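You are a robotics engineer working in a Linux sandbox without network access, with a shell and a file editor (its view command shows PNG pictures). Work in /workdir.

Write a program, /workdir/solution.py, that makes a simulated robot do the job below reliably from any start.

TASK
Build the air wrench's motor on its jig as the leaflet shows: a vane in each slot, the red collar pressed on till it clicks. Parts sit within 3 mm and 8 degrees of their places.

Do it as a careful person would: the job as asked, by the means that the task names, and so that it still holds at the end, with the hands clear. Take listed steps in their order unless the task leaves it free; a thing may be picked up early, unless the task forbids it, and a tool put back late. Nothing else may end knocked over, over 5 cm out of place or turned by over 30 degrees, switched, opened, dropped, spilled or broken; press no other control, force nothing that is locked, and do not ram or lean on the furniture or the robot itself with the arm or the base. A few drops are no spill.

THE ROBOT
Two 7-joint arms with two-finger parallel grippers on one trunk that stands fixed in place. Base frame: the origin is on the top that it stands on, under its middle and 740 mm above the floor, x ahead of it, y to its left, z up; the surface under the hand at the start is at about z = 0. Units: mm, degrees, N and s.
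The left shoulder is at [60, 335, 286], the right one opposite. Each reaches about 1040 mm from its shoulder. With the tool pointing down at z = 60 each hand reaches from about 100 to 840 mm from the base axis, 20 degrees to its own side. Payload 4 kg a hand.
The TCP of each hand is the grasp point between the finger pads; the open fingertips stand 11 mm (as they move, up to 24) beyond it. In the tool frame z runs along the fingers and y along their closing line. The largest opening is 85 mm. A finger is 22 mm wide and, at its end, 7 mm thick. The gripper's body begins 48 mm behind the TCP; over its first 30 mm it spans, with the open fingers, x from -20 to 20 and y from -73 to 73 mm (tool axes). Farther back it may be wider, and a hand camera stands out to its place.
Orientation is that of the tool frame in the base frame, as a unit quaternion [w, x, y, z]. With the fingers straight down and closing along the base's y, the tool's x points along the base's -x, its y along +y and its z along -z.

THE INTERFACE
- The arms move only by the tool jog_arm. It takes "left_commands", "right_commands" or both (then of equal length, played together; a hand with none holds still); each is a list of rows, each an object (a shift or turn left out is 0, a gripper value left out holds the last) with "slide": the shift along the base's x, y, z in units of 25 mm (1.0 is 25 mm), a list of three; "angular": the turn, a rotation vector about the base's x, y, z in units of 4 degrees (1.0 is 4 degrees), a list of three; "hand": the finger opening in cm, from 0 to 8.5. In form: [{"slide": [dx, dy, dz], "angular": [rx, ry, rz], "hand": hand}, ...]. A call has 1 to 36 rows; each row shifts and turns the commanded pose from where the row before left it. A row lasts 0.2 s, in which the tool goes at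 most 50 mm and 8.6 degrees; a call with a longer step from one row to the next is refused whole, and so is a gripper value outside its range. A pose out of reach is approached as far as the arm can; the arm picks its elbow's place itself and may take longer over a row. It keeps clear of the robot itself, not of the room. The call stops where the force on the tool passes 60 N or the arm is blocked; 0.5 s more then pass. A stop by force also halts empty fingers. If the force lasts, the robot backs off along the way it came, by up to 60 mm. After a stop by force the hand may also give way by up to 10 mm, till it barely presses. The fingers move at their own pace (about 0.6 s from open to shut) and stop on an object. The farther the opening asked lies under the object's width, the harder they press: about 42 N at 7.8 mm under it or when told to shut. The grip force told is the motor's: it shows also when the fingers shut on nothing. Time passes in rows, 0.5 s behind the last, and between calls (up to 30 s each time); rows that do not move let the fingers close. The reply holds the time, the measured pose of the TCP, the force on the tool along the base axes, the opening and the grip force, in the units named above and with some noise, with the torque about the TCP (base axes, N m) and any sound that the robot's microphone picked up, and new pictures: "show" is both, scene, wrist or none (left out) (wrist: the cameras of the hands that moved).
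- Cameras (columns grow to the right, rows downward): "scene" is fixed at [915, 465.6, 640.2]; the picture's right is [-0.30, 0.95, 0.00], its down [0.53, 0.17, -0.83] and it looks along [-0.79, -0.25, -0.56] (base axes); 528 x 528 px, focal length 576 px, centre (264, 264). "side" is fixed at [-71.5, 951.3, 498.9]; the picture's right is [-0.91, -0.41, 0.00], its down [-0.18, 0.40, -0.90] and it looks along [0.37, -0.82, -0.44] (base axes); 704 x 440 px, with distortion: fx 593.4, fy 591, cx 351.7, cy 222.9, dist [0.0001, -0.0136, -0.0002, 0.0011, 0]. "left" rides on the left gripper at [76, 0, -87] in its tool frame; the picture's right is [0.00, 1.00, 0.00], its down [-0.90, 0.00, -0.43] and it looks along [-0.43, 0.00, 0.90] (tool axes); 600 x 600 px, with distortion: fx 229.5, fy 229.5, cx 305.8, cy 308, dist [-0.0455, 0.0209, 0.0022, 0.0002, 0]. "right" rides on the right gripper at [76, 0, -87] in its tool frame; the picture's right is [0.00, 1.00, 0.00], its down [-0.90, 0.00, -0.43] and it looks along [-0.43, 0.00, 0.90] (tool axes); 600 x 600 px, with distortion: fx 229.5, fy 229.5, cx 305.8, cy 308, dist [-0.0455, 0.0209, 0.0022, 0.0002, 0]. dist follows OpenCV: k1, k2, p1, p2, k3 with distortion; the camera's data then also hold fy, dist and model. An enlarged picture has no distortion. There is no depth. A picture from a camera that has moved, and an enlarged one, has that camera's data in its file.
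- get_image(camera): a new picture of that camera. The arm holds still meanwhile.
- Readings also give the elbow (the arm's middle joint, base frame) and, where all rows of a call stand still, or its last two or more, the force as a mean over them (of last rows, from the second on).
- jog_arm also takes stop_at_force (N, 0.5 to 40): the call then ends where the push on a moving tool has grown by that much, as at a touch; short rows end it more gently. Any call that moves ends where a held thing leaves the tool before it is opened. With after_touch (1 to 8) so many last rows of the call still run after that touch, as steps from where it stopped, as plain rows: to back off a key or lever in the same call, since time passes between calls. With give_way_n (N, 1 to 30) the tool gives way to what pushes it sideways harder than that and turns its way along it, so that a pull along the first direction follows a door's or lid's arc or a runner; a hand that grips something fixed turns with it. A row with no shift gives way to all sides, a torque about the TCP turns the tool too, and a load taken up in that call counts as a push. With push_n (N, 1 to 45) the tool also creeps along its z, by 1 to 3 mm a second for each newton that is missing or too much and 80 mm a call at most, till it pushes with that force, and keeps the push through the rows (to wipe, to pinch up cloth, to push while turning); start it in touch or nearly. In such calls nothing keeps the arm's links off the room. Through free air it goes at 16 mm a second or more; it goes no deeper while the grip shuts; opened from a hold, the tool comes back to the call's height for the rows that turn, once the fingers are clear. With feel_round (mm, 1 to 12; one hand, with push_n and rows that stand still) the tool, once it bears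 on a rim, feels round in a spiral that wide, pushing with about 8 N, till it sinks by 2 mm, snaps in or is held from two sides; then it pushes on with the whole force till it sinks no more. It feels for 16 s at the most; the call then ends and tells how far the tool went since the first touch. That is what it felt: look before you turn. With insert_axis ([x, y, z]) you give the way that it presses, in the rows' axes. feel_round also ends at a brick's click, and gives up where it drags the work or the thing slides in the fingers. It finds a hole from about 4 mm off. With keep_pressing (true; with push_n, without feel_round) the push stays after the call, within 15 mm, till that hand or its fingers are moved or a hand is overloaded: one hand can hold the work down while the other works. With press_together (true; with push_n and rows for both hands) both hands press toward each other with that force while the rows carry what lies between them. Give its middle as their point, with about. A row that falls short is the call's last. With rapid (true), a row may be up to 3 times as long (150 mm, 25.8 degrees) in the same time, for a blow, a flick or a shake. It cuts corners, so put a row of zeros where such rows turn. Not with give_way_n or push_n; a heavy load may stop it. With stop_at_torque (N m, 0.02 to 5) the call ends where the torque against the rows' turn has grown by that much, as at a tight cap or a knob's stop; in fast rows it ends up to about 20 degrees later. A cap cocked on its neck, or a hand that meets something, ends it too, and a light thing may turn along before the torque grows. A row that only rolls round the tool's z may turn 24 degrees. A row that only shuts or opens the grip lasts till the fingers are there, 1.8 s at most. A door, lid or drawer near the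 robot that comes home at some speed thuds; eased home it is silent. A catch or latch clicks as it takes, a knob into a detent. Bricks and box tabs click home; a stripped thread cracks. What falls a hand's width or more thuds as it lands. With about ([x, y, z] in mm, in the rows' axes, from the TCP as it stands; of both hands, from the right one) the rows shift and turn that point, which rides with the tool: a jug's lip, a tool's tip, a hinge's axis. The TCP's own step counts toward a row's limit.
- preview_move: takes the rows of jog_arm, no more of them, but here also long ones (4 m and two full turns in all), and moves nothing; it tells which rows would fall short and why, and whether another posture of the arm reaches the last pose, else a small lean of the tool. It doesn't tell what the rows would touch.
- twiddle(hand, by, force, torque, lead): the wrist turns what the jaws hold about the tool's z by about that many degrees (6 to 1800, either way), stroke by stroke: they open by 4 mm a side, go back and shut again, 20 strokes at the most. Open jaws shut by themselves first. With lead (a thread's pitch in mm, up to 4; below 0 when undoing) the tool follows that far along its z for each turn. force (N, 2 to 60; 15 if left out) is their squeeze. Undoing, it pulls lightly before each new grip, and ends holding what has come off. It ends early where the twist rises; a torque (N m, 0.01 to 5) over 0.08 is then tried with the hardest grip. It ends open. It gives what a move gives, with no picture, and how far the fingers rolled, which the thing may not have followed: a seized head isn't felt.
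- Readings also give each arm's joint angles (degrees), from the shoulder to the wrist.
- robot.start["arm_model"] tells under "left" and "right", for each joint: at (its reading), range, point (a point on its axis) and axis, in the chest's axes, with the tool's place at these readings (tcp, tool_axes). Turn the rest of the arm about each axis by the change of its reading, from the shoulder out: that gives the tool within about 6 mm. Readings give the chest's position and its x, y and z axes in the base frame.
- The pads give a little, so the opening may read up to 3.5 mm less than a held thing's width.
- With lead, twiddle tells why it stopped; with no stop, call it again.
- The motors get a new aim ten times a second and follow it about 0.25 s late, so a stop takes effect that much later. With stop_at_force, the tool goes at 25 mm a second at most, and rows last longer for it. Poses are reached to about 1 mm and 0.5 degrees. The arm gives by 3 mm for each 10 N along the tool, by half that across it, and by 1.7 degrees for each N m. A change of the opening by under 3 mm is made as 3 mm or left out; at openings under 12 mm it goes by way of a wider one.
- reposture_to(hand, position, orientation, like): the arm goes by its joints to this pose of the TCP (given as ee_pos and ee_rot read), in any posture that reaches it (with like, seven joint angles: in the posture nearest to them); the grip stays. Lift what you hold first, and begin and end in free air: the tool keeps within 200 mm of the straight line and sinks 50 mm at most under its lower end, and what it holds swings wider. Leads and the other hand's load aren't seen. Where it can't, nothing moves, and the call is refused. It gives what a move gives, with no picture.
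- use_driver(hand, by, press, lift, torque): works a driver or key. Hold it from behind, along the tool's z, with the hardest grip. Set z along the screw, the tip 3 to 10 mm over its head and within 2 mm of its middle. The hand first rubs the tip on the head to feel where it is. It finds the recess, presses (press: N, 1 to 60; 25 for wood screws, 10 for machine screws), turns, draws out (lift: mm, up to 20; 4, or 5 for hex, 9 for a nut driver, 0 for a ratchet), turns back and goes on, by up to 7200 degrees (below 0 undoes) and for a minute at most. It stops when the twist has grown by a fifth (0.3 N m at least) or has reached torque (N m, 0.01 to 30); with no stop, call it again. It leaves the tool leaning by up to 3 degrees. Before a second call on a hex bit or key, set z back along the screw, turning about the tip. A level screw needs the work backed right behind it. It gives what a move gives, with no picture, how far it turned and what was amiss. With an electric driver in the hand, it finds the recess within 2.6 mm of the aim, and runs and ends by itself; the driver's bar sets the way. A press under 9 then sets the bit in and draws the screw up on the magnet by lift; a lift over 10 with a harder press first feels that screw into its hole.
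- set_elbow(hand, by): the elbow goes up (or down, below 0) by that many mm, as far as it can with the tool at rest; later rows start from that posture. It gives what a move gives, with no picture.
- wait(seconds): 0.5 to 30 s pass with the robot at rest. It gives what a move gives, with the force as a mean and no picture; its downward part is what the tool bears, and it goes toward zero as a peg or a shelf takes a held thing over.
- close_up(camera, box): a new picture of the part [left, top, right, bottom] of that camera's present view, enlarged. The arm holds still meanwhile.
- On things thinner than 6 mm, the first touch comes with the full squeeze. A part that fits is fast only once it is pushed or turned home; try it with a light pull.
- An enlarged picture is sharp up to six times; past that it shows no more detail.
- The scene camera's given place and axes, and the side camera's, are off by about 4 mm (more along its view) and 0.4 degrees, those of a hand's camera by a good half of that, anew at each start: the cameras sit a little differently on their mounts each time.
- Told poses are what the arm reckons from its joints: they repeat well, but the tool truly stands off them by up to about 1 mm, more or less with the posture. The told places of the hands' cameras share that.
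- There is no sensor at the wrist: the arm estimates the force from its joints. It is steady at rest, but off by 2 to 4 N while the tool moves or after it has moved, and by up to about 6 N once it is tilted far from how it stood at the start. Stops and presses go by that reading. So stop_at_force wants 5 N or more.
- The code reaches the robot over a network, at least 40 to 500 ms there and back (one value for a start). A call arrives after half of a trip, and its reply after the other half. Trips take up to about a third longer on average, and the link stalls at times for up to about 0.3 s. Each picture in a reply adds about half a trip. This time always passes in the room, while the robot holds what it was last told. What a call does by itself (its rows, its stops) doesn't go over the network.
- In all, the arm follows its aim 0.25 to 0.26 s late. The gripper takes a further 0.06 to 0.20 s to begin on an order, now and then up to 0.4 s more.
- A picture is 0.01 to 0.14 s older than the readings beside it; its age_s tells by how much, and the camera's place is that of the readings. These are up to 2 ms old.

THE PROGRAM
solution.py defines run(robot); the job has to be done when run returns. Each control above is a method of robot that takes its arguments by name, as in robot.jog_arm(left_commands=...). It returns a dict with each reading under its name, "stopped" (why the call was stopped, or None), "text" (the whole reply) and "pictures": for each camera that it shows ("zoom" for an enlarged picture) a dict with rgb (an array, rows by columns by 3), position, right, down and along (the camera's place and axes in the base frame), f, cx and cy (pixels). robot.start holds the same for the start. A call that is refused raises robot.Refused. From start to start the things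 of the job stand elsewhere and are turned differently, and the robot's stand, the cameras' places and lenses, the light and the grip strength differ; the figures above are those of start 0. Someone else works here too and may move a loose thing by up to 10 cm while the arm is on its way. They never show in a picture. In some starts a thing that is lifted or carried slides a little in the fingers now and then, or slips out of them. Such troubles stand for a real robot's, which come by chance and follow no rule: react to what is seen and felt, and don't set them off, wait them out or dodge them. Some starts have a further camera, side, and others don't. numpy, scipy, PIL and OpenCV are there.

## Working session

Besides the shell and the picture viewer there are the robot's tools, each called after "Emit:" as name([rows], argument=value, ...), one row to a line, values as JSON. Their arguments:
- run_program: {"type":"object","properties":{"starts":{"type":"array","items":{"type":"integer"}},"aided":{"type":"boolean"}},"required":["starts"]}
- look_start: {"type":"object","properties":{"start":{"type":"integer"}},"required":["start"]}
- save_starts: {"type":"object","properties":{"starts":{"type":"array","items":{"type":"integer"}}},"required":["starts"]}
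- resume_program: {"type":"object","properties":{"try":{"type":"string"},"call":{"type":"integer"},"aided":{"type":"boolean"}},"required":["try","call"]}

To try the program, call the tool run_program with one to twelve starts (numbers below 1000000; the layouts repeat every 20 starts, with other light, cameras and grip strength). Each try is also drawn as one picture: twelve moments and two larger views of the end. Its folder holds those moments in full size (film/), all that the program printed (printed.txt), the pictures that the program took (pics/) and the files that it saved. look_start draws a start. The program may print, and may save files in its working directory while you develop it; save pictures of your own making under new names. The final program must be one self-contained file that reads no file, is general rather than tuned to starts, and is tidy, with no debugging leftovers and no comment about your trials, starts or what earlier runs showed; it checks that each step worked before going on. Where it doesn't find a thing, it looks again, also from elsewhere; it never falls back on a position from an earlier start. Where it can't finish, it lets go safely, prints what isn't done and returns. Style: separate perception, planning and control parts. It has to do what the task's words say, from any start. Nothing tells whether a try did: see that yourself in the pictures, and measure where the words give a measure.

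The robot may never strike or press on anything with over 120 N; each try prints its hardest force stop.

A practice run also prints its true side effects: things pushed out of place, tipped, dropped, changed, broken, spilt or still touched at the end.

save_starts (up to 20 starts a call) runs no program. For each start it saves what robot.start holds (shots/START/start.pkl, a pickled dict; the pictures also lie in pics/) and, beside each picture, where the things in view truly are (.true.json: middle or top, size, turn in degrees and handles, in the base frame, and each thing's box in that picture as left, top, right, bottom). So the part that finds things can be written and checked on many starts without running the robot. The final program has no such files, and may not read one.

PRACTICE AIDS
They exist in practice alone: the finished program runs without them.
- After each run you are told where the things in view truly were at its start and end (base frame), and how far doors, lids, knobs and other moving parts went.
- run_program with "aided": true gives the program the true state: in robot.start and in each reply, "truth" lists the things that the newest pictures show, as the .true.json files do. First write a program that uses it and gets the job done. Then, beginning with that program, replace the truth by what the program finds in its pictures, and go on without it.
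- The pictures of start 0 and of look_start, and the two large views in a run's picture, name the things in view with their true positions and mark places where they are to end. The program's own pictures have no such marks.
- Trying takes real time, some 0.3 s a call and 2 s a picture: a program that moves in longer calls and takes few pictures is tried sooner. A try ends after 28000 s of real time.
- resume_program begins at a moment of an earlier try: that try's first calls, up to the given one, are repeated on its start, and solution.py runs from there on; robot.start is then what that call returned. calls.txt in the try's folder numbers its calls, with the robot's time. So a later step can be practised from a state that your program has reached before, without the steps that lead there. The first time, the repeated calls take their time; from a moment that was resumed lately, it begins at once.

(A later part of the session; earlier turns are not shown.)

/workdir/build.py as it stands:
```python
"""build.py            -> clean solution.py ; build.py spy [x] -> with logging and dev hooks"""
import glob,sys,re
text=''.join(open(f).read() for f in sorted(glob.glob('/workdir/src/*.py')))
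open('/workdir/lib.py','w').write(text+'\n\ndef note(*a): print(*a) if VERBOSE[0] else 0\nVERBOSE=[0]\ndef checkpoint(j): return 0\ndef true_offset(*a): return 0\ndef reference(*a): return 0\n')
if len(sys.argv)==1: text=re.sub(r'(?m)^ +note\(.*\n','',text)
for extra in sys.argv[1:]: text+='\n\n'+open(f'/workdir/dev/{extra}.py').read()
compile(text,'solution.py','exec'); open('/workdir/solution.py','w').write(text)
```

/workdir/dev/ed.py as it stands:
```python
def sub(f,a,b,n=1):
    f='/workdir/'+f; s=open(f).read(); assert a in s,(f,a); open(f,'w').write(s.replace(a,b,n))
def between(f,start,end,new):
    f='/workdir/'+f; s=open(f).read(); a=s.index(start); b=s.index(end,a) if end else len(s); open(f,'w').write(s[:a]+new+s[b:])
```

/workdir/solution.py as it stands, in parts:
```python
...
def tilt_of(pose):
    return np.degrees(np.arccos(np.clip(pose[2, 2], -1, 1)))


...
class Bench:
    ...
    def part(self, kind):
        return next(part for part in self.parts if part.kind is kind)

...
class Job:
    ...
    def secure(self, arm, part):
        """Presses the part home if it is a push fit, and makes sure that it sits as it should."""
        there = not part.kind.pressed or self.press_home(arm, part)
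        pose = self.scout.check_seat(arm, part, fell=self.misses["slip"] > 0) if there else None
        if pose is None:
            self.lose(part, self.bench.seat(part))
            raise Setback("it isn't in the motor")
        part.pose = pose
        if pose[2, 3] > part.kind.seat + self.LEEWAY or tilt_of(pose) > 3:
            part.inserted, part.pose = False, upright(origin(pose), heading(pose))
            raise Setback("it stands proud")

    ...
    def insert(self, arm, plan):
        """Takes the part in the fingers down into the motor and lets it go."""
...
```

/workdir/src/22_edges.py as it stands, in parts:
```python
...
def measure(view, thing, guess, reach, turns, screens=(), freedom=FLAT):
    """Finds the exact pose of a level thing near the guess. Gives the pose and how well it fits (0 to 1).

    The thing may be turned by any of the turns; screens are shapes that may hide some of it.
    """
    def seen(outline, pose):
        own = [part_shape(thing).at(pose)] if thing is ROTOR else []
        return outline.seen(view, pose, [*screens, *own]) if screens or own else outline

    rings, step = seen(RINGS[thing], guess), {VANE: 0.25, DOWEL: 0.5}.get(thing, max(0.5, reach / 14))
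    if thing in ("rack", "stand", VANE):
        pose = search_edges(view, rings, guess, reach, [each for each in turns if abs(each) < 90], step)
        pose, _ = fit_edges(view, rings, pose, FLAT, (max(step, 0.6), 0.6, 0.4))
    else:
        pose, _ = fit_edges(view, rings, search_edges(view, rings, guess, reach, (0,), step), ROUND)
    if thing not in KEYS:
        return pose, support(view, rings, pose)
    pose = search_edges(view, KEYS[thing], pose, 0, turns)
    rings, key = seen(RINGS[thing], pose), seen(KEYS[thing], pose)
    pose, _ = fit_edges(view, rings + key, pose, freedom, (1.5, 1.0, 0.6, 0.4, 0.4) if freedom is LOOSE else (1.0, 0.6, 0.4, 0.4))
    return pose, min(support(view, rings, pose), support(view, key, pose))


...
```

```bash
cd /workdir && sed -i 's|max(0.5, reach / 14))|max(0.5, np.max(reach) / 14))|' src/22_edges.py && python3 build.py spy && cat dev/part.sh dev/brief.sh && W=200 dev/part.sh 048_start0 '== bronze' '== rotor' | grep -v '^ *#' | cut -c1-220; echo; W=200 dev/part.sh 048_start2 '== rotor' '== cyl' | grep -v '^ *#'| cut -c1-220
```

```text
#!/bin/bash
# part.sh RUN 'from regex' 'to regex'
awk "/$2/,/$3/" /workdir/runs/$1*/log.txt | grep -v "get_image" | sed "s/q \[[^]]*\] //; s/  */ /g; s/{'stop_at_force': \([0-9]*\).0}/S\1/; s/stopped in row \([0-9]*\) ([a-z]* hand)/row \1/; s/close_up ..pics.\([0-9]*\)_zoom.png../pic \1/" | cut -c1-${W:-220}
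#!/bin/bash
# brief.sh run [from]: log without plain moves
W=${W:-200} /workdir/dev/show.sh "$@" | sed 's/ q \[[^]]*\]//; s/  */ /g; s/\[ /[/g; s/ \]/]/g' | grep -v '^ #.* w [0-9.]* $\|set_elbow\|reposture_to\|^hunches\|^cal '
== bronze end plate 0.0 @119 cpu 12 dow(23,1,60 y-29 t1)
plan left 20.9 lean 20 20 width 58 72.0 goal [295.39 259.16 30. ] 0
confirm [252.32 485.6 0. ] -146.51 was [253.02 485.29 0. ] -146.54 fit 1.0 colours 0.99
ref None
hold [-8. 0.23 24.93] moved [ 0.14 0.23 -1.27] [ 0.46 0.85 -0.59] fit 0.75 true ([0.1, -0.3, 1.0], 0) tilt 1.05
SETBACK it has slid too far in the fingers
== bronze end plate 0.0 @132 cpu 13 dow(23,1,60 y-29 t1)
put down [374.94 58.99 0.02] 0 lean 19
lowered [375.69 59.52 1.03] [374.94 58.99 0.02]
== bronze end plate 0.0 @138 cpu 14 dow(23,1,60 y-29 t1)
plan right 11.3 lean 0 0 width 58 72.0 goal [295.39 259.16 30. ] 0
confirm [374.39 59.82 0.02] -0.62 was [374.94 58.99 0.02] -0.13 fit 0.97 colours 1.0
ref None
hold [ 3.4 0.23 25.34] moved [-0.9 0.23 0.46] [0.09 0.02 0.28] fit 0.93 true ([1.6, 0.1, -0.5], 0) tilt 0.21
mark jig [ 0.02 -0.18 0. ] -0.02 fit 0.97
mark dowel [1.33 0.29 0. ] 0.0 fit 1.0
hold [ 4.17 0.46 25.49] moved [0.78 0.22 0.15] [-0.03 -0.2 -0.02] fit 0.92 true ([1.4, 0.3, -0.3], 0) tilt 0.29
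hold [ 4.02 0.1 25.53] moved [-0.15 -0.36 0.04] [ 0.08 -0.92 0.37] fit 0.94 true ([1.6, 0.2, -1.0], 0) tilt 1.1
lowered [293.22 260.23 29.47] [293.57 259.84 30. ]
seat [ 0.05 -0.12 0.24] [-0.02 -0.25 -0. ] fit 1.0 colours 0.96
== rotor 30 @166 cpu 17 dow(24,-0,60 y-29 t0) bro(1,-0,38 y-0 t0)

== rotor 30 @124 cpu 14 dow(22,0,60 y-31 t1) bro(-0,-0,38 y0 t0)
plan right 14.8 lean 20 20 width 12 26.0 goal [295.31 160.01 33. ] 0
confirm [162.28 379.56 0. ] 27.91 was [162. 380.7 0. ] 28.49 fit 0.81 colours 0.68
ref None
hold [-22.32 0.01 85.27] moved [ 0.18 0.01 -0.39] [-0.08 0.16 -0.26] fit 0.9 true ([-0.1, 0.3, 0.3], 0) tilt 0.32
mark plate [-0.38 -0.4 0. ] 0.0 fit 0.8
lowered [294.46 159.95 32.92] [295.21 159.89 33. ]
seat [-1.21 0.95 1.96] [ 0.3 0.19 -1.13] fit 0.95 colours 0.7
SETBACK it stands proud
== rotor 30 @153 cpu 15 dow(21,-0,60 y-31 t1) bro(-1,-0,38 y0 t0) rot(-2,-0,73 y60 t0)
plan right 0.5 lean 0 0 width 12 26.0 goal [295.59 160.3 33. ] 0
confirm [295.96 159.77 34.96] 29.93 was [294.06 160.52 34.96] 28.8 fit 0.98 colours 0.83
ref None
hold [ 0.25 -0.56 87.43] moved [-0.53 -0.56 0.79] [ 0.14 -0.47 0.17] fit 0.84 true ([-1.1, 0.2, 0.6], 0) tilt 0.36
mark plate [-0.36 -0.21 0. ] 0.0 fit 1.0
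lowered [295.75 160.29 34.07] [295.23 160.08 33. ]
seat [-0.63 -0.37 0.1 ] [0.02 0. 0.54] fit 1.0 colours 0.82
== cylinder 0.0 @174 cpu 17 dow(21,-0,60 y-31 t1) bro(-1,-0,38 y0 t0) rot(-1,-1,73 y61 t0)
```

```bash
cd /workdir && W=200 dev/part.sh 048_start4 '== bronze' '== rotor' | cut -c1-250 | head -30; echo; W=200 dev/part.sh 048_start7 '== dowel' 'XXX' | grep -v '^ *#\|^ref\|^mark\|^hold'| cut -c1-200
```

```text
== bronze end plate 0.0 @92 cpu 11 dow(23,-1,60 y-1 t2)
plan right 13.8 lean 0 0 width 58 72.0 goal [194.96 109.91 30. ] 0
 #93 preview right hand would fall short: row 11 (row 11: the arm would meet the other arm; short by 6.0 mm and 3.0 degrees; another posture of the arm reaches the last pose)
 #95 t125.3 r n6 [172.6, -15.3, 289.8] F [-0.2, 0.0, -0.8] g 27.1 w 0.0 
 #96 t127.6 reposture_to [173.0, -14.7, 289.2] 
 #97 preview right hand would fall short: row 11 (row 11: the arm would meet the other arm; short by 7.0 mm and 2.0 degrees; another posture of the arm reaches the last pose)
SETBACK the right arm has no way there
== bronze end plate 0.0 @97 cpu 11 dow(23,-1,60 y-1 t2)
plan right 20.2 lean 20 20 width 58 72.0 goal [194.96 109.91 30. ] 0
 #99 t134.2 r n26 7.2 [138.6, 214.7, 153.9] F [-0.8, 1.0, -0.5] g 0.0 w 72.4 
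 #100 t135.8 set_elbow 32.17 [139.0, 214.3, 154.7] 
 #101 t137.2 r n4 [138.8, 214.6, 47.4] F [-1.0, 0.7, 0.2] g 0.1 w 72.8 
 #103 pic 125
confirm [138.43 214.93 0. ] -79.83 was [138.42 214.09 0. ] -80.13 fit 0.92 colours 0.99
 #104 t139.1 r n4 [138.7, 215.3, 39.3] F [-0.9, 0.8, -0.5] g 0.1 w 72.4 
 #105 t141.0 r n6 S7 [138.9, 215.3, 27.2] F [-1.3, 1.3, -0.8] g 0.1 w 72.4 
 #106 t142.8 r n1 0.0 [139.0, 215.1, 27.1] F [-1.4, 2.2, -0.7] g 33.9 w 58.0 
ref None
 #107 t144.2 r n4 [138.8, 215.3, 47.2] F [-0.6, -0.1, -4.8] g 33.7 w 58.0 
 #109 t153.8 r n36 [215.5, 119.4, 146.5] F [-0.4, -0.4, -4.1] g 33.6 w 58.0 
 #110 t154.8 r n2 [190.1, 128.1, 146.6] F [0.5, 0.3, -4.2] g 33.9 w 58.0 
 #111 t156.4 set_elbow 37.12 [189.8, 128.2, 146.9] 
 #112 t157.2 r n1 [190.1, 128.3, 142.1] F [-0.5, 0.5, -3.1] g 33.6 w 58.0 
 #113 pic 137
hold [-9.3 0.46 25.7 ] moved [-0.61 0.46 0.02] [-0.15 -0.35 0.66] fit 0.95 true ([0.3, -0.4, -0.7], 0) tilt 0.24
 #114 pic 138
mark jig [-0.05 -0.14 0. ] 0.02 fit 0.74
 #115 pic 139
mark dowel [ 0.1 -2.31 0. ] 0.0 fit 1.0
 #116 t159.9 r n4 [195.4, 107.3, 142.1] F [-1.3, 0.4, -2.6] g 34.0 w 58.0 

== dowel 0.0 @58 cpu 9 
plan left 2.0 lean 0 0 width 5 19.0 goal [318.02 160.25 14. ] 0
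confirm [364.72 309.51 8. ] 89.89 was [365.27 309.73 8. ] 89.89 fit 1.0 colours 1.0
SETBACK it slipped out of the fingers
== dowel 0.0 @73 cpu 10 
suspects [('dowel', [365.0, 129.0, -0.0])]
inspect dowel [364.98 128.99 -0. ] -> [368.15 135.17 2.5 ] axis [-0.48 -0.88 0. ] fit 0.45 true ([-0.1, -0.2, -0.5], 90)
plan left 5.2 lean 35 55 width 5.0 19.0 goal [317.71 160.07 14. ] 0
touch False at -1.06 advance 0.11
SETBACK the fingers didn't close on it
== dowel 0.0 @96 cpu 20 
suspects [('dowel', [363.0, 132.0, -0.0])]
inspect dowel [363.4 131.78 -0. ] -> [365.74 135.43 2.5 ] axis [0.48 0.88 0. ] fit 0.42 true ([0.3, -0.4, -0.5], 90)
plan left 7.7 lean 25 65 width 5.0 19.0 goal [317.71 160.07 14. ] 0
touch False at -1.14 advance 0.12
lowered [317.47 160.45 27.7 ] [317.64 160.9 14. ]
touch 11.96
pressed -1.34 False
seat [-2.79 3.3 0. ] [0. 0. 0.] fit 0.96 colours 1.0
== bronze end plate 0.0 @148 cpu 30 dow(22,1,60 y-65 t177)
plan right 18.3 lean 20 20 width 58 72.0 goal [294.71 160.11 30. ] 0
confirm [213.64 377.86 0. ] 59.16 was [214.74 376.61 0. ] 58.67 fit 0.91 colours 1.0
SETBACK it slipped out of the fingers
== bronze end plate 0.0 @165 cpu 31 dow(22,1,60 y-65 t177)
suspects [('bronz', [231.0, 326.0, -0.0])]
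inspect bronze end plate [230.71 326.47 -0. ] -> [231.47 324.43 7.5 ] axis [0. 0. 1.] fit 1.0 true ([-0.5, -0.4, 0.5], 0)
plan right 10.1 lean 0 0 width 58 72.0 goal [295.02 160.33 30. ] 0
confirm [230.92 325.24 0. ] 43.32 was [231.47 324.43 0. ] 43.25 fit 0.88 colours 1.0
lowered [294.82 160.23 29.3 ] [295.08 160.13 30. ]
seat [ 0.25 -0.26 0.13] [ 0.09 -0.4 -0.35] fit 0.99 colours 0.96
== rotor 30 @203 cpu 40 dow(23,-0,60 y-65 t179) bro(-0,-0,38 y0 t0)
plan right 0.4 lean 0 0 width 12 26.0 goal [295.02 160.33 33. ] 0
confirm [167.44 187.49 0. ] 16.32 was [167.15 187.08 0. ] 16.27 fit 1.0 colours 0.72
lowered [295.02 160.06 33.4 ] [295.01 159.92 33. ]
seat [-0.26 -0.65 -0.21] [-0.02 -0. -0.02] fit 1.0 colours 0.8
== cylinder 0.0 @224 cpu 41 dow(23,-0,60 y-65 t179) bro(-0,-0,38 y0 t0) rot(-0,-1,73 y0 t0)
plan right 3.5 lean 0 0 width 58 72.0 goal [295.02 160.33 42. ] 0
confirm [413.57 197.59 0. ] -165.16 was [413.57 197.86 0. ] -166.65 fit 0.92 colours 1.0
lowered [295.41 159.78 41.19] [295.18 159.9 42. ]
seat [0.61 0.09 0.18] [-0.23 -0.1 -0.18] fit 0.98 colours 0.97
== vane 30 @253 cpu 43 dow(23,-0,60 y-65 t180) bro(-0,-0,38 y0 t0) rot(-0,-1,73 y0 t0) cyl(1,-0,66 y0 t0)
plan right 41.0 lean 0 0 width 3 17.0 goal [305.09 166.09 70. ] 0
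confirm [249.92 40.56 8. ] 89.85 was [249.65 39.99 8. ] 89.82 fit 1.0 colours 1.0
SETBACK it slipped out of the fingers
== vane 30 @270 cpu 44 dow(23,-0,60 y-65 t180) bro(-0,-0,38 y0 t0) rot(-0,-1,73 y0 t0) cyl(1,-0,66 y0 t0) van(10,5,67 y-60 t0)
```

```bash
cd /workdir && cat src/40_arm.py
```

```text
# ======================================================================================
# Control: one arm and its camera
# ======================================================================================

class Setback(Exception):
    """A step went wrong in a way that another try may mend."""


class Arm:
    MOST_ROWS = 36
    TOUCH = 7.0    # the growth in force that counts as a touch
    AXIAL_GIVE, SIDE_GIVE, OUTWARD_GIVE = 0.3, 0.15, 0.1    # mm for each N

    def __init__(self, robot, side):
        self.robot, self.side = robot, side
        start = robot.start
        second_joint = np.array(start["arm_model"][side]["point"][1])
        self.reach = Reach(start["chest position"] + second_joint @ np.array(start["chest axes"]))
        self._read(start)
        self.aim, self._readings = self.pose, 1    # the commanded pose, from which rows count
        self.load, self.held = None, None          # the part in the fingers, and its pose in the tool frame
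        self.load_width = 0.0
        self.parked = self.clicked = False
        self.camera = Camera(self)

    def _read(self, reply):
        w, x, y, z = reply[f"{self.side}_ee_rot"]
        self.pose = shift(*reply[f"{self.side}_ee_pos"])
        self.pose[:3, :3] = Rotation.from_quat([x, y, z, w]).as_matrix()
        self.opening = float(reply[f"{self.side}_gripper_width"])
        self.force = np.array(reply[f"{self.side}_wrist_force"], float)
        self.joints, self.elbow = reply[f"{self.side}_joint angles"], reply[f"{self.side}_elbow"]

    @property
    def roll(self):
        """The tool's turn against the arm, on the side of 0 on which the last joint stands."""
        by_joint = 180 + self.joints[6] * (1 if self.side == "right" else -1)
        return by_joint + wrapped(self.reach.roll(self.pose) - by_joint)

    def shape(self):
        """The hand with its load, in the tool frame."""
        hand = hand_shape(float(np.clip(round(self.opening), 0, 85)))
        return hand if self.load is None else hand + part_shape(self.load.kind).at(self.held)

    def _rows(self, poses):
        return [{"slide": ((origin(pose) - origin(before)) / 25).tolist(),
                 "angular": (rotation_vector(pose @ inverse(before)) / 4).tolist()}
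                for before, pose in zip([self.aim] + poses, poses)]

    def can_follow(self, poses):
        every = -(-len(poses) // (self.MOST_ROWS - 1))
        rows = self._rows(poses[::-every][::-1])
        return "fall short" not in self.robot.preview_move(**{f"{self.side}_commands": rows})["text"]

    def jog(self, poses, opening=None, **options):
        """Takes the tool through the poses, a row for each, till it is stopped. Gives the last reply."""
        poses = [row for before, pose in zip([self.aim] + poses, poses) for row in straight(before, pose, 45)]
        for first in range(0, len(poses), self.MOST_ROWS):
            chunk = poses[first:first + self.MOST_ROWS]
            rows = self._rows(chunk)
            if opening is not None:
                rows[0]["hand"] = min(opening, 85.0) / 10
            reply = self.robot.jog_arm(**{f"{self.side}_commands": rows}, **options)
            self._read(reply)
            self.clicked |= any(sound in reply["text"] for sound in ("click", "snap"))
            self.aim, self._readings = (self.pose, 1) if reply["stopped"] else (chunk[-1], self._readings)
            if self.load is not None and not self.grips(self.load_width):
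                raise Setback("it slipped out of the fingers")
            if reply["stopped"]:
                break
        return reply

    def is_at(self, pose):
        return apart(self.pose, pose) < 2.5 and angle_between(self.pose, pose) < 2.0

    def follow(self, poses, opening=None):
        """Takes the tool through poses in free air."""
        goal = poses[-1]
        stopped = self.jog(poses, opening)["stopped"]
        if not self.is_at(goal):
            self.aim, self._readings = self.pose, 1
            if not stopped and apart(self.pose, goal) < 25:
                stopped = self.jog(straight(self.aim, goal, 4))["stopped"]
        if stopped or not self.is_at(goal):
            self.aim = self.pose
            raise Setback(f"the {self.side} arm didn't get through: {stopped or 'out of reach'}")
        # The commanded pose isn't told; each reading scatters about it.
        self._readings = min(self._readings + 1, 6)
        self.aim = blend(self.aim, self.pose, 1 / self._readings)

    def glide(self, goal, step=12.0):
        """A straight move through free air that ends slowly, for the arm is exact only when slow."""
        near = blend(goal, self.aim, min(1.0, 3.0 / max(apart(goal, self.aim), 1e-6)))
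        self.follow(straight(self.aim, near, step) + straight(near, goal, 1.0))

    def feel_along(self, poses, force=TOUCH):
        """A slow move that ends at a touch. Tells whether it got to the end untouched."""
        return not self.jog(poses, stop_at_force=force)["stopped"] and self.is_at(poses[-1])

    def rise(self, height):
        """Goes straight up, slowly at first, till the hand and its load are above this height."""
        by = height - self.shape().at(self.aim).bottom
        if by > 0:
            first = raised(self.aim, min(by, 12))
            self.follow(straight(self.aim, first, 4) + (straight(first, raised(self.aim, by), 12) if by > 12 else []))

    def raise_elbow(self):
        """The elbow sinks to one side as the tool turns; this brings it back up."""
        lack = self.reach.elbow_height(self.pose) - self.elbow[2]
        if lack > 20:
            self._read(self.robot.set_elbow(hand=self.side, by=float(lack - 4)))

    def unwind(self):
        """Goes back to the plain posture; the tool strays meanwhile and needs room."""
        x, y, z, w = Rotation.from_matrix(self.aim[:3, :3]).as_quat().tolist()
        try:
            self._read(self.robot.reposture_to(hand=self.side, position=origin(self.aim).tolist(), orientation=[w, x, y, z],
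                                               like=[float(angle) for angle in self.reach.joints(self.aim)]))
        except self.robot.Refused:
            return
        self.aim, self._readings = self.pose, 1

    def grip(self, opening):
        self.jog([self.aim], opening)

    def grips(self, width):
        """Whether the fingers stand as far apart as they would on a thing of this width."""
        return abs(self.opening - width + 0.4) < min(2.5, width / 2)

    def feel_round(self):
        """From a touch, lets the load find its way down in a small spiral."""
        self.jog([self.aim] * 2, push_n=10.0, feel_round=3.0, insert_axis=[0, 0, -1])
        self.aim, self._readings = raised(self.pose, -10 * self.AXIAL_GIVE), 0

    def press(self, force, lowest, home):
        """From a touch, pushes straight down with up to this force. Gives the height that the TCP reached.

        It ends early at a click, at the lowest height, or when the tool stands still at or below home.
        Under load the arm gives upward and outward from its shoulder; the aim makes up for both.
        """
        start, rest, outward = origin(self.pose), self.force, direction(self.reach.azimuth(self.pose))
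        heights = [np.inf, np.inf, start[2]]
        for _ in range(30):
            load, bottomed = self.force - rest, heights[-1] < home and heights[-3] - heights[-1] < 0.4
            if self.clicked or bottomed or load[2] > force - 2 or heights[-1] < lowest:
                break
            more = min(force - load[2], 8.0)
            stray = (origin(self.pose) - start - self.SIDE_GIVE * load) * [1, 1, 0]
            step = -more * (self.OUTWARD_GIVE * outward + [0, 0, self.AXIAL_GIVE]) - 0.5 * stray
            stopped = self.jog(straight(self.aim, shift(*step) @ self.aim, 1.2))["stopped"]
            heights.append(self.pose[2, 3])
            if stopped:
                break
        self.jog(straight(self.aim, shift(*(start + [0, 0, 1] - origin(self.aim))) @ self.aim, 2.5))
        return min(heights)


class Camera:
    """The camera on an arm's hand."""
    SHARPEST = 6.0    # the greatest enlargement that shows more

    def __init__(self, arm):
        self.arm, self.correction = arm, np.eye(4)
        self.jig = None    # the jig's pose as this arm reckons it; the two arms differ a little
        self.latest = self._wide(arm.robot.start)
        self.mount = inverse(arm.pose) @ self.latest.told

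    def _wide(self, reply):
        view = View(reply["pictures"][self.arm.side], self.correction)
        view.hide(gripper_shape(round(self.arm.opening)).at(self.arm.pose).outlines)
        return view

    def wide(self):
        self.latest = self._wide(self.arm.robot.get_image(camera=self.arm.side))
        return self.latest

    def close(self, point, size):
        """An enlarged picture that shows about size mm around the point."""
        pose, lens = self.arm.pose @ self.mount @ self.correction, self.latest
        side = min(lens.rgb.shape[:2])
        depth = max((point - origin(pose)) @ pose[:3, 2], 20.0)
        span = int(np.clip(size * lens.focal[0] / depth, side / self.SHARPEST, side))
        left, top = np.clip(lens.project(point, pose) - span / 2, 0, side - span).astype(int).tolist()
        reply = self.arm.robot.close_up(camera=self.arm.side, box=[left, top, left + span, top + span])
        return View(reply["pictures"]["zoom"], self.correction, lens.mat)


class Crew:
    """The two arms at the bench: one works while the other is parked."""

    def __init__(self, robot):
        self.arms = {side: Arm(robot, side) for side in ("left", "right")}
        self.reaches = {side: arm.reach for side, arm in self.arms.items()}
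        self.bench = Bench([reach.shoulder for reach in self.reaches.values()])
        self.busy = None

    def holder(self):
        return next((arm for arm in self.arms.values() if arm.load is not None), None)

    def obstacles(self, arm, load=None):
        others = [other.shape().at(other.pose) for other in self.arms.values() if other is not arm]
        return self.bench.things(without=load or arm.load) + others

    def _route(self, arm, goal):
        return route(arm.reach, arm.aim, arm.roll, goal, arm.shape(), self.obstacles(arm), arm.load is not None)

    def travel(self, arm, goal, opening=None):
        """Takes the tool to the goal, above all that stands on the bench."""
        way = self._route(arm, goal)
        if way is not None and (abs(arm.joints[2]) > 75 or not arm.can_follow(way[0] + way[1])):
            self._unwind(arm)
            way = self._route(arm, goal)
            way = way if way is not None and arm.can_follow(way[0] + way[1]) else None
        if way is None:
            raise Setback(f"the {arm.side} arm has no way there")
        arm.follow(way[0], opening)
        arm.raise_elbow()
        if way[1]:
            arm.follow(way[1])

    def could_carry(self, arm, part, plan):
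        """Whether the arm, from just above the part, can follow the whole plan."""
        pick, goal = plan.grasp.tool, raised(plan.place, 20)
        body = hand_shape(plan.grasp.width) + part_shape(part.kind).at(plan.grasp.held)
        way = route(arm.reach, pick, arm.roll, goal, body, self.obstacles(arm, part), False)
        return way is not None and arm.can_follow([pick] + way[0] + way[1])

    def _unwind(self, arm):
        """Sorts the arm's joints out, high up and where its upper arm stands nearly upright."""
        azimuth = arm.reach.azimuth(arm.aim)
        for swing in (0, 25, -25, 50, -50):
            spot = arm.reach.shoulder + 340 * direction(azimuth + swing)
            tool = pointing_down([*spot[:2], 290], azimuth + swing + np.clip(arm.roll, 45, 315))
            if arm.shape().at(tool).gaps(self.obstacles(arm), far=60).min() < 60:
                continue
            way = self._route(arm, tool)
            if way is not None and arm.can_follow(way[0] + way[1]):
                arm.follow(way[0] + way[1])
                arm.raise_elbow()
                arm.unwind()
                return

    def park(self, arm):
        """Swings the arm out to its own side, as far as there is room; by a low way, if there is one."""
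        azimuths = np.array([85, 60, 35, 10, -15, -35]) * np.sign(arm.reach.shoulder[1])
        for ceiling, azimuth, (out, height) in product((400, np.inf), azimuths, ((360, 220), (290, 200), (230, 200))):
            spot = arm.reach.shoulder + out * direction(azimuth)
            tool = pointing_down([*spot[:2], height], azimuth + np.clip(arm.roll, 100, 260))
            way = self._route(arm, tool) if arm.shape().at(tool).gaps(self.obstacles(arm)).min() >= 20 else None
            if way is not None and max(pose[2, 3] for pose in way[0]) < ceiling:
                self.travel(arm, tool)
                if abs(arm.joints[2]) > 12:
                    arm.unwind()
                arm.parked = True
                return
        raise Setback(f"there is no room to park the {arm.side} arm")

    def use(self, side):
        """The arm of this side, with the other one out of its way."""
        for other in self.arms.values():
            if other.side != side and not other.parked:
                self.park(other)
        arm, self.busy = self.arms[side], side
        arm.parked = False
        if arm.camera.jig is not None:
            self.bench.fixtures["jig"] = arm.camera.jig
        return arm
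```

```bash
cd /workdir && python3 - <<'E'
import sys; sys.path.insert(0,'dev')
from ed import *
import inspect; print(inspect.getsource(sub))
sub('42_job','if pose[2, 3] > part.kind.seat + self.LEEWAY or tilt_of(pose) > 3:','leeway = self.LEEWAY * (1 if part.kind.period == 360 else 2)    # a small part\'s distance is seen less well\n        if pose[2, 3] > part.kind.seat + leeway or tilt_of(pose) > 3:')
E
python3 build.py spy; grep -n "leeway" solution.py
```

```text
def sub(f,a,b,n=1):
    f='/workdir/'+f; s=open(f).read(); assert a in s,(f,a); open(f,'w').write(s.replace(a,b,n))
Traceback (most recent call last):
  File "<stdin>", line 4, in <module>
  File "/workdir/dev/ed.py", line 2, in sub
    f='/workdir/'+f; s=open(f).read(); assert a in s,(f,a); open(f,'w').write(s.replace(a,b,n))
                       ~~~~^^^
FileNotFoundError: [Errno 2] No such file or directory: '/workdir/42_job'
```

```bash
cd /workdir && python3 - <<'E'
import sys; sys.path.insert(0,'dev')
from ed import *
sub('src/42_job.py','if pose[2, 3] > part.kind.seat + self.LEEWAY or tilt_of(pose) > 3:','leeway = self.LEEWAY * (1 if part.kind.period == 360 else 2)    # a small part\'s distance is seen less well\n        if pose[2, 3] > part.kind.seat + leeway or tilt_of(pose) > 3:')
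E
python3 build.py spy; grep -n "leeway" solution.py
```

```text
2284:        leeway = self.LEEWAY * (1 if part.kind.period == 360 else 2)    # a small part's distance is seen less well
2285:        if pose[2, 3] > part.kind.seat + leeway or tilt_of(pose) > 3:
```

Emit:
run_program(starts=[0,2], aided=true)

```text
start 0: the program ran to its end; ended at 762 s after 470 calls; force stops 0; side effects: none; picture: runs/049_start0/film.png
truly, at the start (base frame, mm): long dowel middle [365.0, 410.0, 54.0], turned -90.0 degrees; bronze end plate middle [252.0, 486.0, 8.0], turned 124.0 degrees; slotted rotor middle [296.0, 549.0, 40.0], turned -134.0 degrees; motor cylinder middle [403.0, 177.0, 24.0], turned 111.0 degrees; fibre vane middle [250.0, 140.0, 30.0], turned -90.0 degrees; fibre vane middle [250.0, 110.0, 30.0], turned -90.0 degrees; fibre vane middle [250.0, 80.0, 30.0], turned -90.0 degrees; fibre vane middle [250.0, 50.0, 30.0], turned -90.0 degrees; fibre vane middle [250.0, 20.0, 30.0], turned -90.0 degrees; fibre vane middle [250.0, -10.0, 30.0], turned -90.0 degrees; alloy end plate middle [368.0, -44.0, 6.0], turned -114.0 degrees; rotor bearing middle [185.0, 331.0, 4.0], turned -110.0 degrees; snap collar middle [150.0, -83.0, 5.0], turned -5.0 degrees; leaflet middle [575.0, 249.0, 133.0], turned -84.0 degrees
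truly, at the end (base frame, mm): long dowel middle [318.0, 260.0, 60.0], turned -120.0 degrees; bronze end plate middle [295.0, 260.0, 38.0], turned -89.0 degrees; slotted rotor middle [295.0, 260.0, 73.0], turned 150.0 degrees; motor cylinder middle [295.0, 260.0, 66.0], turned -89.0 degrees; fibre vane middle [305.0, 266.0, 67.0], turned -150.0 degrees; fibre vane middle [305.0, 254.0, 67.0], turned -30.0 degrees; fibre vane middle [295.0, 272.0, 67.0], turned -91.0 degrees; fibre vane middle [295.0, 248.0, 67.0], turned -90.0 degrees; fibre vane middle [283.0, 267.0, 67.0], turned -27.0 degrees; fibre vane middle [284.0, 255.0, 67.0], turned 29.0 degrees; alloy end plate middle [295.0, 260.0, 95.0], turned -89.0 degrees; rotor bearing middle [295.0, 260.0, 97.0], turned -139.0 degrees; snap collar middle [295.0, 260.0, 106.0], turned -5.0 degrees
dowel: the left arm didn't get through: out of reach
bronze end plate: it has slid too far in the fingers
The motor is built.

start 2: the program ran to its end; ended at 739 s after 548 calls; force stops 0; side effects: none; picture: runs/049_start2/film.png
truly, at the start (base frame, mm): long dowel middle [365.0, 310.0, 54.0], turned -90.0 degrees; bronze end plate middle [131.0, -10.0, 8.0], turned 95.0 degrees; slotted rotor middle [162.0, 379.0, 40.0], turned -31.0 degrees; motor cylinder middle [424.0, 228.0, 24.0], turned -158.0 degrees; fibre vane middle [250.0, 40.0, 30.0], turned -90.0 degrees; fibre vane middle [250.0, 10.0, 30.0], turned -90.0 degrees; fibre vane middle [250.0, -20.0, 30.0], turned -90.0 degrees; fibre vane middle [250.0, -50.0, 30.0], turned -90.0 degrees; fibre vane middle [250.0, -80.0, 30.0], turned -90.0 degrees; fibre vane middle [250.0, -110.0, 30.0], turned -90.0 degrees; alloy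 end plate middle [402.0, 27.0, 6.0], turned -52.0 degrees; rotor bearing middle [444.0, -176.0, 4.0], turned 177.0 degrees; snap collar middle [310.0, -114.0, 5.0], turned 69.0 degrees; leaflet middle [582.0, 238.0, 133.0], turned -90.0 degrees; tool oil tin middle [657.0, -400.0, 55.0], turned -76.0 degrees
truly, at the end (base frame, mm): long dowel middle [318.0, 160.0, 60.0], turned -158.0 degrees; bronze end plate middle [295.0, 160.0, 38.0], turned -89.0 degrees; slotted rotor middle [295.0, 159.0, 73.0], turned -30.0 degrees; motor cylinder middle [295.0, 160.0, 66.0], turned -92.0 degrees; fibre vane middle [305.0, 165.0, 67.0], turned -152.0 degrees; fibre vane middle [305.0, 153.0, 67.0], turned 148.0 degrees; fibre vane middle [295.0, 171.0, 67.0], turned -90.0 degrees; fibre vane middle [295.0, 148.0, 67.0], turned 90.0 degrees; fibre vane middle [285.0, 165.0, 67.0], turned -30.0 degrees; fibre vane middle [285.0, 154.0, 67.0], turned 30.0 degrees; alloy end plate middle [295.0, 159.0, 95.0], turned -89.0 degrees; rotor bearing middle [295.0, 159.0, 97.0], turned -138.0 degrees; snap collar middle [295.0, 159.0, 106.0], turned 84.0 degrees
dowel: it slipped out of the fingers
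dowel: it didn't go in
dowel: it didn't go in
dowel: it didn't go in
dowel: it didn't go in
dowel: it didn't go in
dowel: the left arm didn't get through: out of reach
dowel: the left arm didn't get through: out of reach
bronze end plate: it slipped out of the fingers
rotor: it slipped out of the fingers
The motor is built.
```

```bash
cd /workdir; W=200 dev/part.sh 049_start0 '== dowel' '== bronze' | cut -c1-200 | head -40; echo; W=200 dev/part.sh 049_start2 '== dowel' '== bronze' | grep -v '^ref\|^ #.* w [0-9.]* $\|set_elbow\|pic '| cut -c1-200
```

```text
== dowel 0.0 @57 cpu 9 
plan left 2.5 lean 0 0 width 5 19.0 goal [316.66 259.92 14. ] 0
 #59 t96.2 r n36 [145.4, -691.6, 225.9] F [1.6, 1.2, -2.4] g 0.1 w 85.2 
 #60 t97.4 r n2 [95.6, -691.1, 222.1] F [2.0, -0.3, -2.1] g 0.0 w 85.2 
 #61 t100.7 reposture_to [95.4, -692.2, 220.1] 
 #63 t105.8 l n17 1.9 [366.7, 410.5, 138.2] F [0.4, 0.1, 0.5] g 0.0 w 19.2 
 #65 pic 080
confirm [365.51 409.3 8. ] 89.83 was [366.48 409.23 8. ] 89.83 fit 1.0 colours 1.0
 #66 t108.2 l n4 [365.7, 410.3, 130.2] F [-0.8, -0.7, 1.5] g 0.0 w 19.2 
 #67 t110.8 l n9 S7 [365.5, 409.2, 104.6] F [-1.2, -1.5, 0.3] g 0.1 w 19.2 
 #68 t112.1 l n1 0.0 [365.4, 409.2, 104.5] F [-1.2, -1.4, 0.3] g 38.3 w 4.8 
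ref None
 #69 t113.7 l n4 [364.9, 409.1, 124.6] F [0.0, 0.2, -1.2] g 38.3 w 4.8 
 #71 t117.7 l n10 [284.0, 277.9, 144.7] F [2.2, -0.4, -0.1] g 39.0 w 4.8 
 #72 t118.6 l n1 [284.3, 278.4, 138.7] F [0.6, -1.4, 1.8] g 38.1 w 4.8 
 #73 pic 090
hold [ 2.8 0.35 90.54] moved [ 2.89 0.35 -5.96] [-0. 2.23 -0. ] fit 0.82 true ([-1.3, 0.0, 5.1], 0) tilt 2.51
 #74 pic 091
mark jig [-0.03 0.27 0. ] -0.03 fit 1.0
 #75 t121.5 l n5 [319.0, 259.0, 138.7] F [-0.6, 0.5, 0.2] g 38.9 w 4.8 
 #76 t123.5 l n6 S7 [319.7, 258.8, 130.8] F [-0.3, -0.6, 0.4] g 38.4 w 4.8 
 #77 t125.5 l n6 S7 [320.2, 258.2, 125.9] F [-0.6, 0.1, -0.2] g 38.5 w 4.8 row 6: TOUCH 
 #78 t127.0 l n6 S7 [319.5, 259.0, 122.6] F [-0.6, -1.7, 2.8] g 38.2 w 4.8 row 3: TOUCH 
 #79 t128.5 l n4 [319.0, 259.0, 122.6] F [0.0, -1.8, -7.8] g 38.6 w 4.8 
 #80 t129.6 l n1 [320.4, 259.2, 129.2] F [-1.2, -0.8, 0.4] g 38.9 w 4.8 
SETBACK the left arm didn't get through: out of reach
== dowel 0.0 @80 cpu 11 dow(24,1,79 y-30 t1)
 #82 t131.6 l n5 [283.8, 278.6, 137.7] F [-0.5, 0.3, 0.0] g 38.5 w 4.8 
 #83 t132.6 l n1 [284.8, 279.5, 132.8] F [0.6, 0.3, 0.7] g 38.5 w 4.8 
 #84 pic 103
hold [ 2.45 0.46 96.82] moved [-0.35 0.11 6.28] [ 0. -0.49 -0. ] fit 0.89 true ([-0.1, -0.4, -1.0], 1) tilt 0.46
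 #85 pic 104
mark jig [-0.21 0.22 0. ] -0.05 fit 0.99
 #86 t135.4 l n5 [318.9, 259.7, 132.7] F [-0.8, 1.6, 0.3] g 38.6 w 4.8 
 #87 t137.2 l n5 S7 [319.1, 259.6, 128.7] F [-0.8, 0.4, 1.2] g 38.8 w 4.8 
 #88 t138.9 l n5 S7 [318.6, 259.0, 123.0] F [0.4, -1.2, 3.6] g 38.6 w 4.8 
 #89 t140.4 l n7 S14 [319.2, 259.0, 120.9] F [0.7, 0.1, -4.8] g 38.5 w 4.8 row 4: TOUCH 
lowered [318.44 258.69 24.05] [318.26 259.21 14. ]
 #90 t142.5 l n1 1.4 [319.3, 259.0, 120.9] F [1.1, 0.4, 0.3] g 0.0 w 14.0 
 #91 t144.3 l n5 [318.9, 259.0, 154.8] F [0.2, -1.1, 0.4] g 0.1 w 14.0 

== dowel 0.0 @59 cpu 10 
plan left 2.0 lean 0 0 width 5 19.0 goal [318.52 160.18 14. ] 0
 #62 t90.0 reposture_to [92.3, -694.1, 219.8] 
confirm [365.39 310.04 8. ] 89.73 was [365.57 309.64 8. ] 89.73 fit 1.0 colours 1.0
 #71 t105.1 l n4 [366.0, 310.2, 125.3] F [-0.5, -0.4, -2.6] g 31.2 w 0.0 row 4: the held thing left the tool; the commanded pose is now the measured one 
SETBACK it slipped out of the fingers
== dowel 0.0 @72 cpu 11 
plan left 0.0 lean 0 0 width 5 19.0 goal [318.36 159.8 14. ] 0
confirm [362.9 304.46 8. ] 89.73 was [365.39 310.04 8. ] 89.73 fit 0.95 colours 1.0
hold [-1.73 -0.15 96.07] moved [-1.3 -0.15 -0.31] [-0. -1.06 -0. ] fit 0.73 true ([-1.8, 0.5, 0.0], 3) tilt 0.83
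mark jig [0.25 0.23 0. ] -0.01 fit 0.99
 #88 t123.5 l n5 S7 [318.9, 160.2, 126.0] F [-0.9, 0.4, -0.1] g 35.7 w 4.7 row 4: TOUCH 
SETBACK it didn't go in
== dowel 0.0 @90 cpu 12 dow(23,2,169 y-35 t2)
hold [-2.47 0.03 95.75] moved [-0.74 0.17 -0.33] [-0. -0.61 -0. ] fit 0.8 true ([-1.5, 0.2, 0.7], 2) tilt 0.87
mark jig [0.12 0.26 0. ] -0.03 fit 0.99
 #98 t135.3 l n5 S7 [319.0, 159.6, 125.9] F [-1.3, -0.5, -1.4] g 35.6 w 4.7 row 4: TOUCH 
SETBACK it didn't go in
== dowel 0.0 @100 cpu 12 dow(23,2,168 y-35 t1)
hold [ 3.41 0.12 96.59] moved [5.89 0.09 0.84] [0. 4.32 0. ] fit 0.92 true ([-4.9, 0.4, -1.0], 2) tilt 3.89
mark jig [-0.14 0.1 0. ] -0.0 fit 0.99
 #108 t147.2 l n5 S7 [316.9, 157.5, 125.7] F [-2.6, 1.0, -1.3] g 35.8 w 4.7 row 4: TOUCH 
SETBACK it didn't go in
== dowel 0.0 @110 cpu 13 dow(25,3,169 y-52 t5)
hold [-4.24 -0.03 93.91] moved [-7.65 -0.14 -2.68] [-0. -5.91 -0. ] fit 0.88 true ([-1.1, 0.1, 2.1], 5) tilt 6.05
mark jig [0.06 0.34 0. ] -0.0 fit 0.91
 #119 t160.2 l n5 S7 [319.3, 161.5, 126.0] F [-0.7, 0.3, -1.3] g 36.5 w 4.7 row 2: TOUCH 
SETBACK it didn't go in
== dowel 0.0 @121 cpu 13 dow(24,2,167 y-52 t1)
hold [-4.27 -0.03 93.91] moved [-0.03 -0. 0.01] [-0. 0.03 0. ] fit 0.89 true ([-0.8, 0.5, 2.4], 1) tilt 0.24
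mark jig [-0.05 0.27 0. ] -0.03 fit 0.92
 #129 t171.8 l n5 S7 [318.0, 161.0, 126.1] F [-0.6, 0.2, -0.3] g 36.1 w 4.7 row 2: TOUCH 
SETBACK it didn't go in
== dowel 0.0 @131 cpu 14 dow(23,2,166 y-52 t1)
hold [-4.21 0.19 94.06] moved [0.06 0.22 0.15] [0. 0.06 0. ] fit 0.9 true ([-1.5, 0.3, 2.0], 1) tilt 0.54
mark jig [-0.05 0.29 0. ] -0.01 fit 0.93
 #139 t183.9 l n5 S7 [320.0, 160.4, 122.5] F [-1.2, -1.1, -0.3] g 36.1 w 4.7 row 5: TOUCH 
SETBACK the left arm didn't get through: out of reach
== dowel 0.0 @141 cpu 14 dow(25,0,79 y-68 t1)
hold [-3.86 0.19 94.05] moved [ 0.35 0.01 -0.01] [-0. 0.28 0. ] fit 0.91 true ([-1.1, 0.0, 1.3], 1) tilt 0.32
mark jig [-0.15 0.27 0. ] -0.03 fit 0.91
 #149 t194.7 l n5 S7 [319.2, 160.5, 122.5] F [-0.5, -1.1, -1.3] g 35.5 w 4.7 row 5: TOUCH 
SETBACK the left arm didn't get through: out of reach
== dowel 0.0 @151 cpu 15 dow(24,1,79 y-68 t1)
hold [-3.35 0.14 94.5 ] moved [ 0.51 -0.06 0.45] [ 0. 0.46 -0. ] fit 0.9 true ([-0.7, -0.1, 1.7], 1) tilt 0.31
mark jig [0.01 0.38 0. ] -0.02 fit 0.91
 #159 t205.9 l n5 S7 [319.2, 160.3, 122.5] F [-1.0, 1.2, -1.2] g 35.7 w 4.7 row 5: TOUCH 
 #160 t207.2 l n7 S14 [319.1, 160.4, 121.7] F [-1.1, 1.3, -2.8] g 36.2 w 4.7 row 3: TOUCH 
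lowered [318.21 160.12 27.14] [318.37 160.17 14. ]
 #166 t214.8 l n14 S7 [318.6, 159.2, 141.6] F [-1.2, 1.3, -0.2] g 28.8 w 0.0 row 8: TOUCH 
touch 11.16
pressed -0.94 False
seat [-0.86 2.5 0. ] [0. 0. 0.] fit 0.98 colours 1.0
== bronze end plate 0.0 @180 cpu 15 dow(23,1,60 y-69 t2)
```

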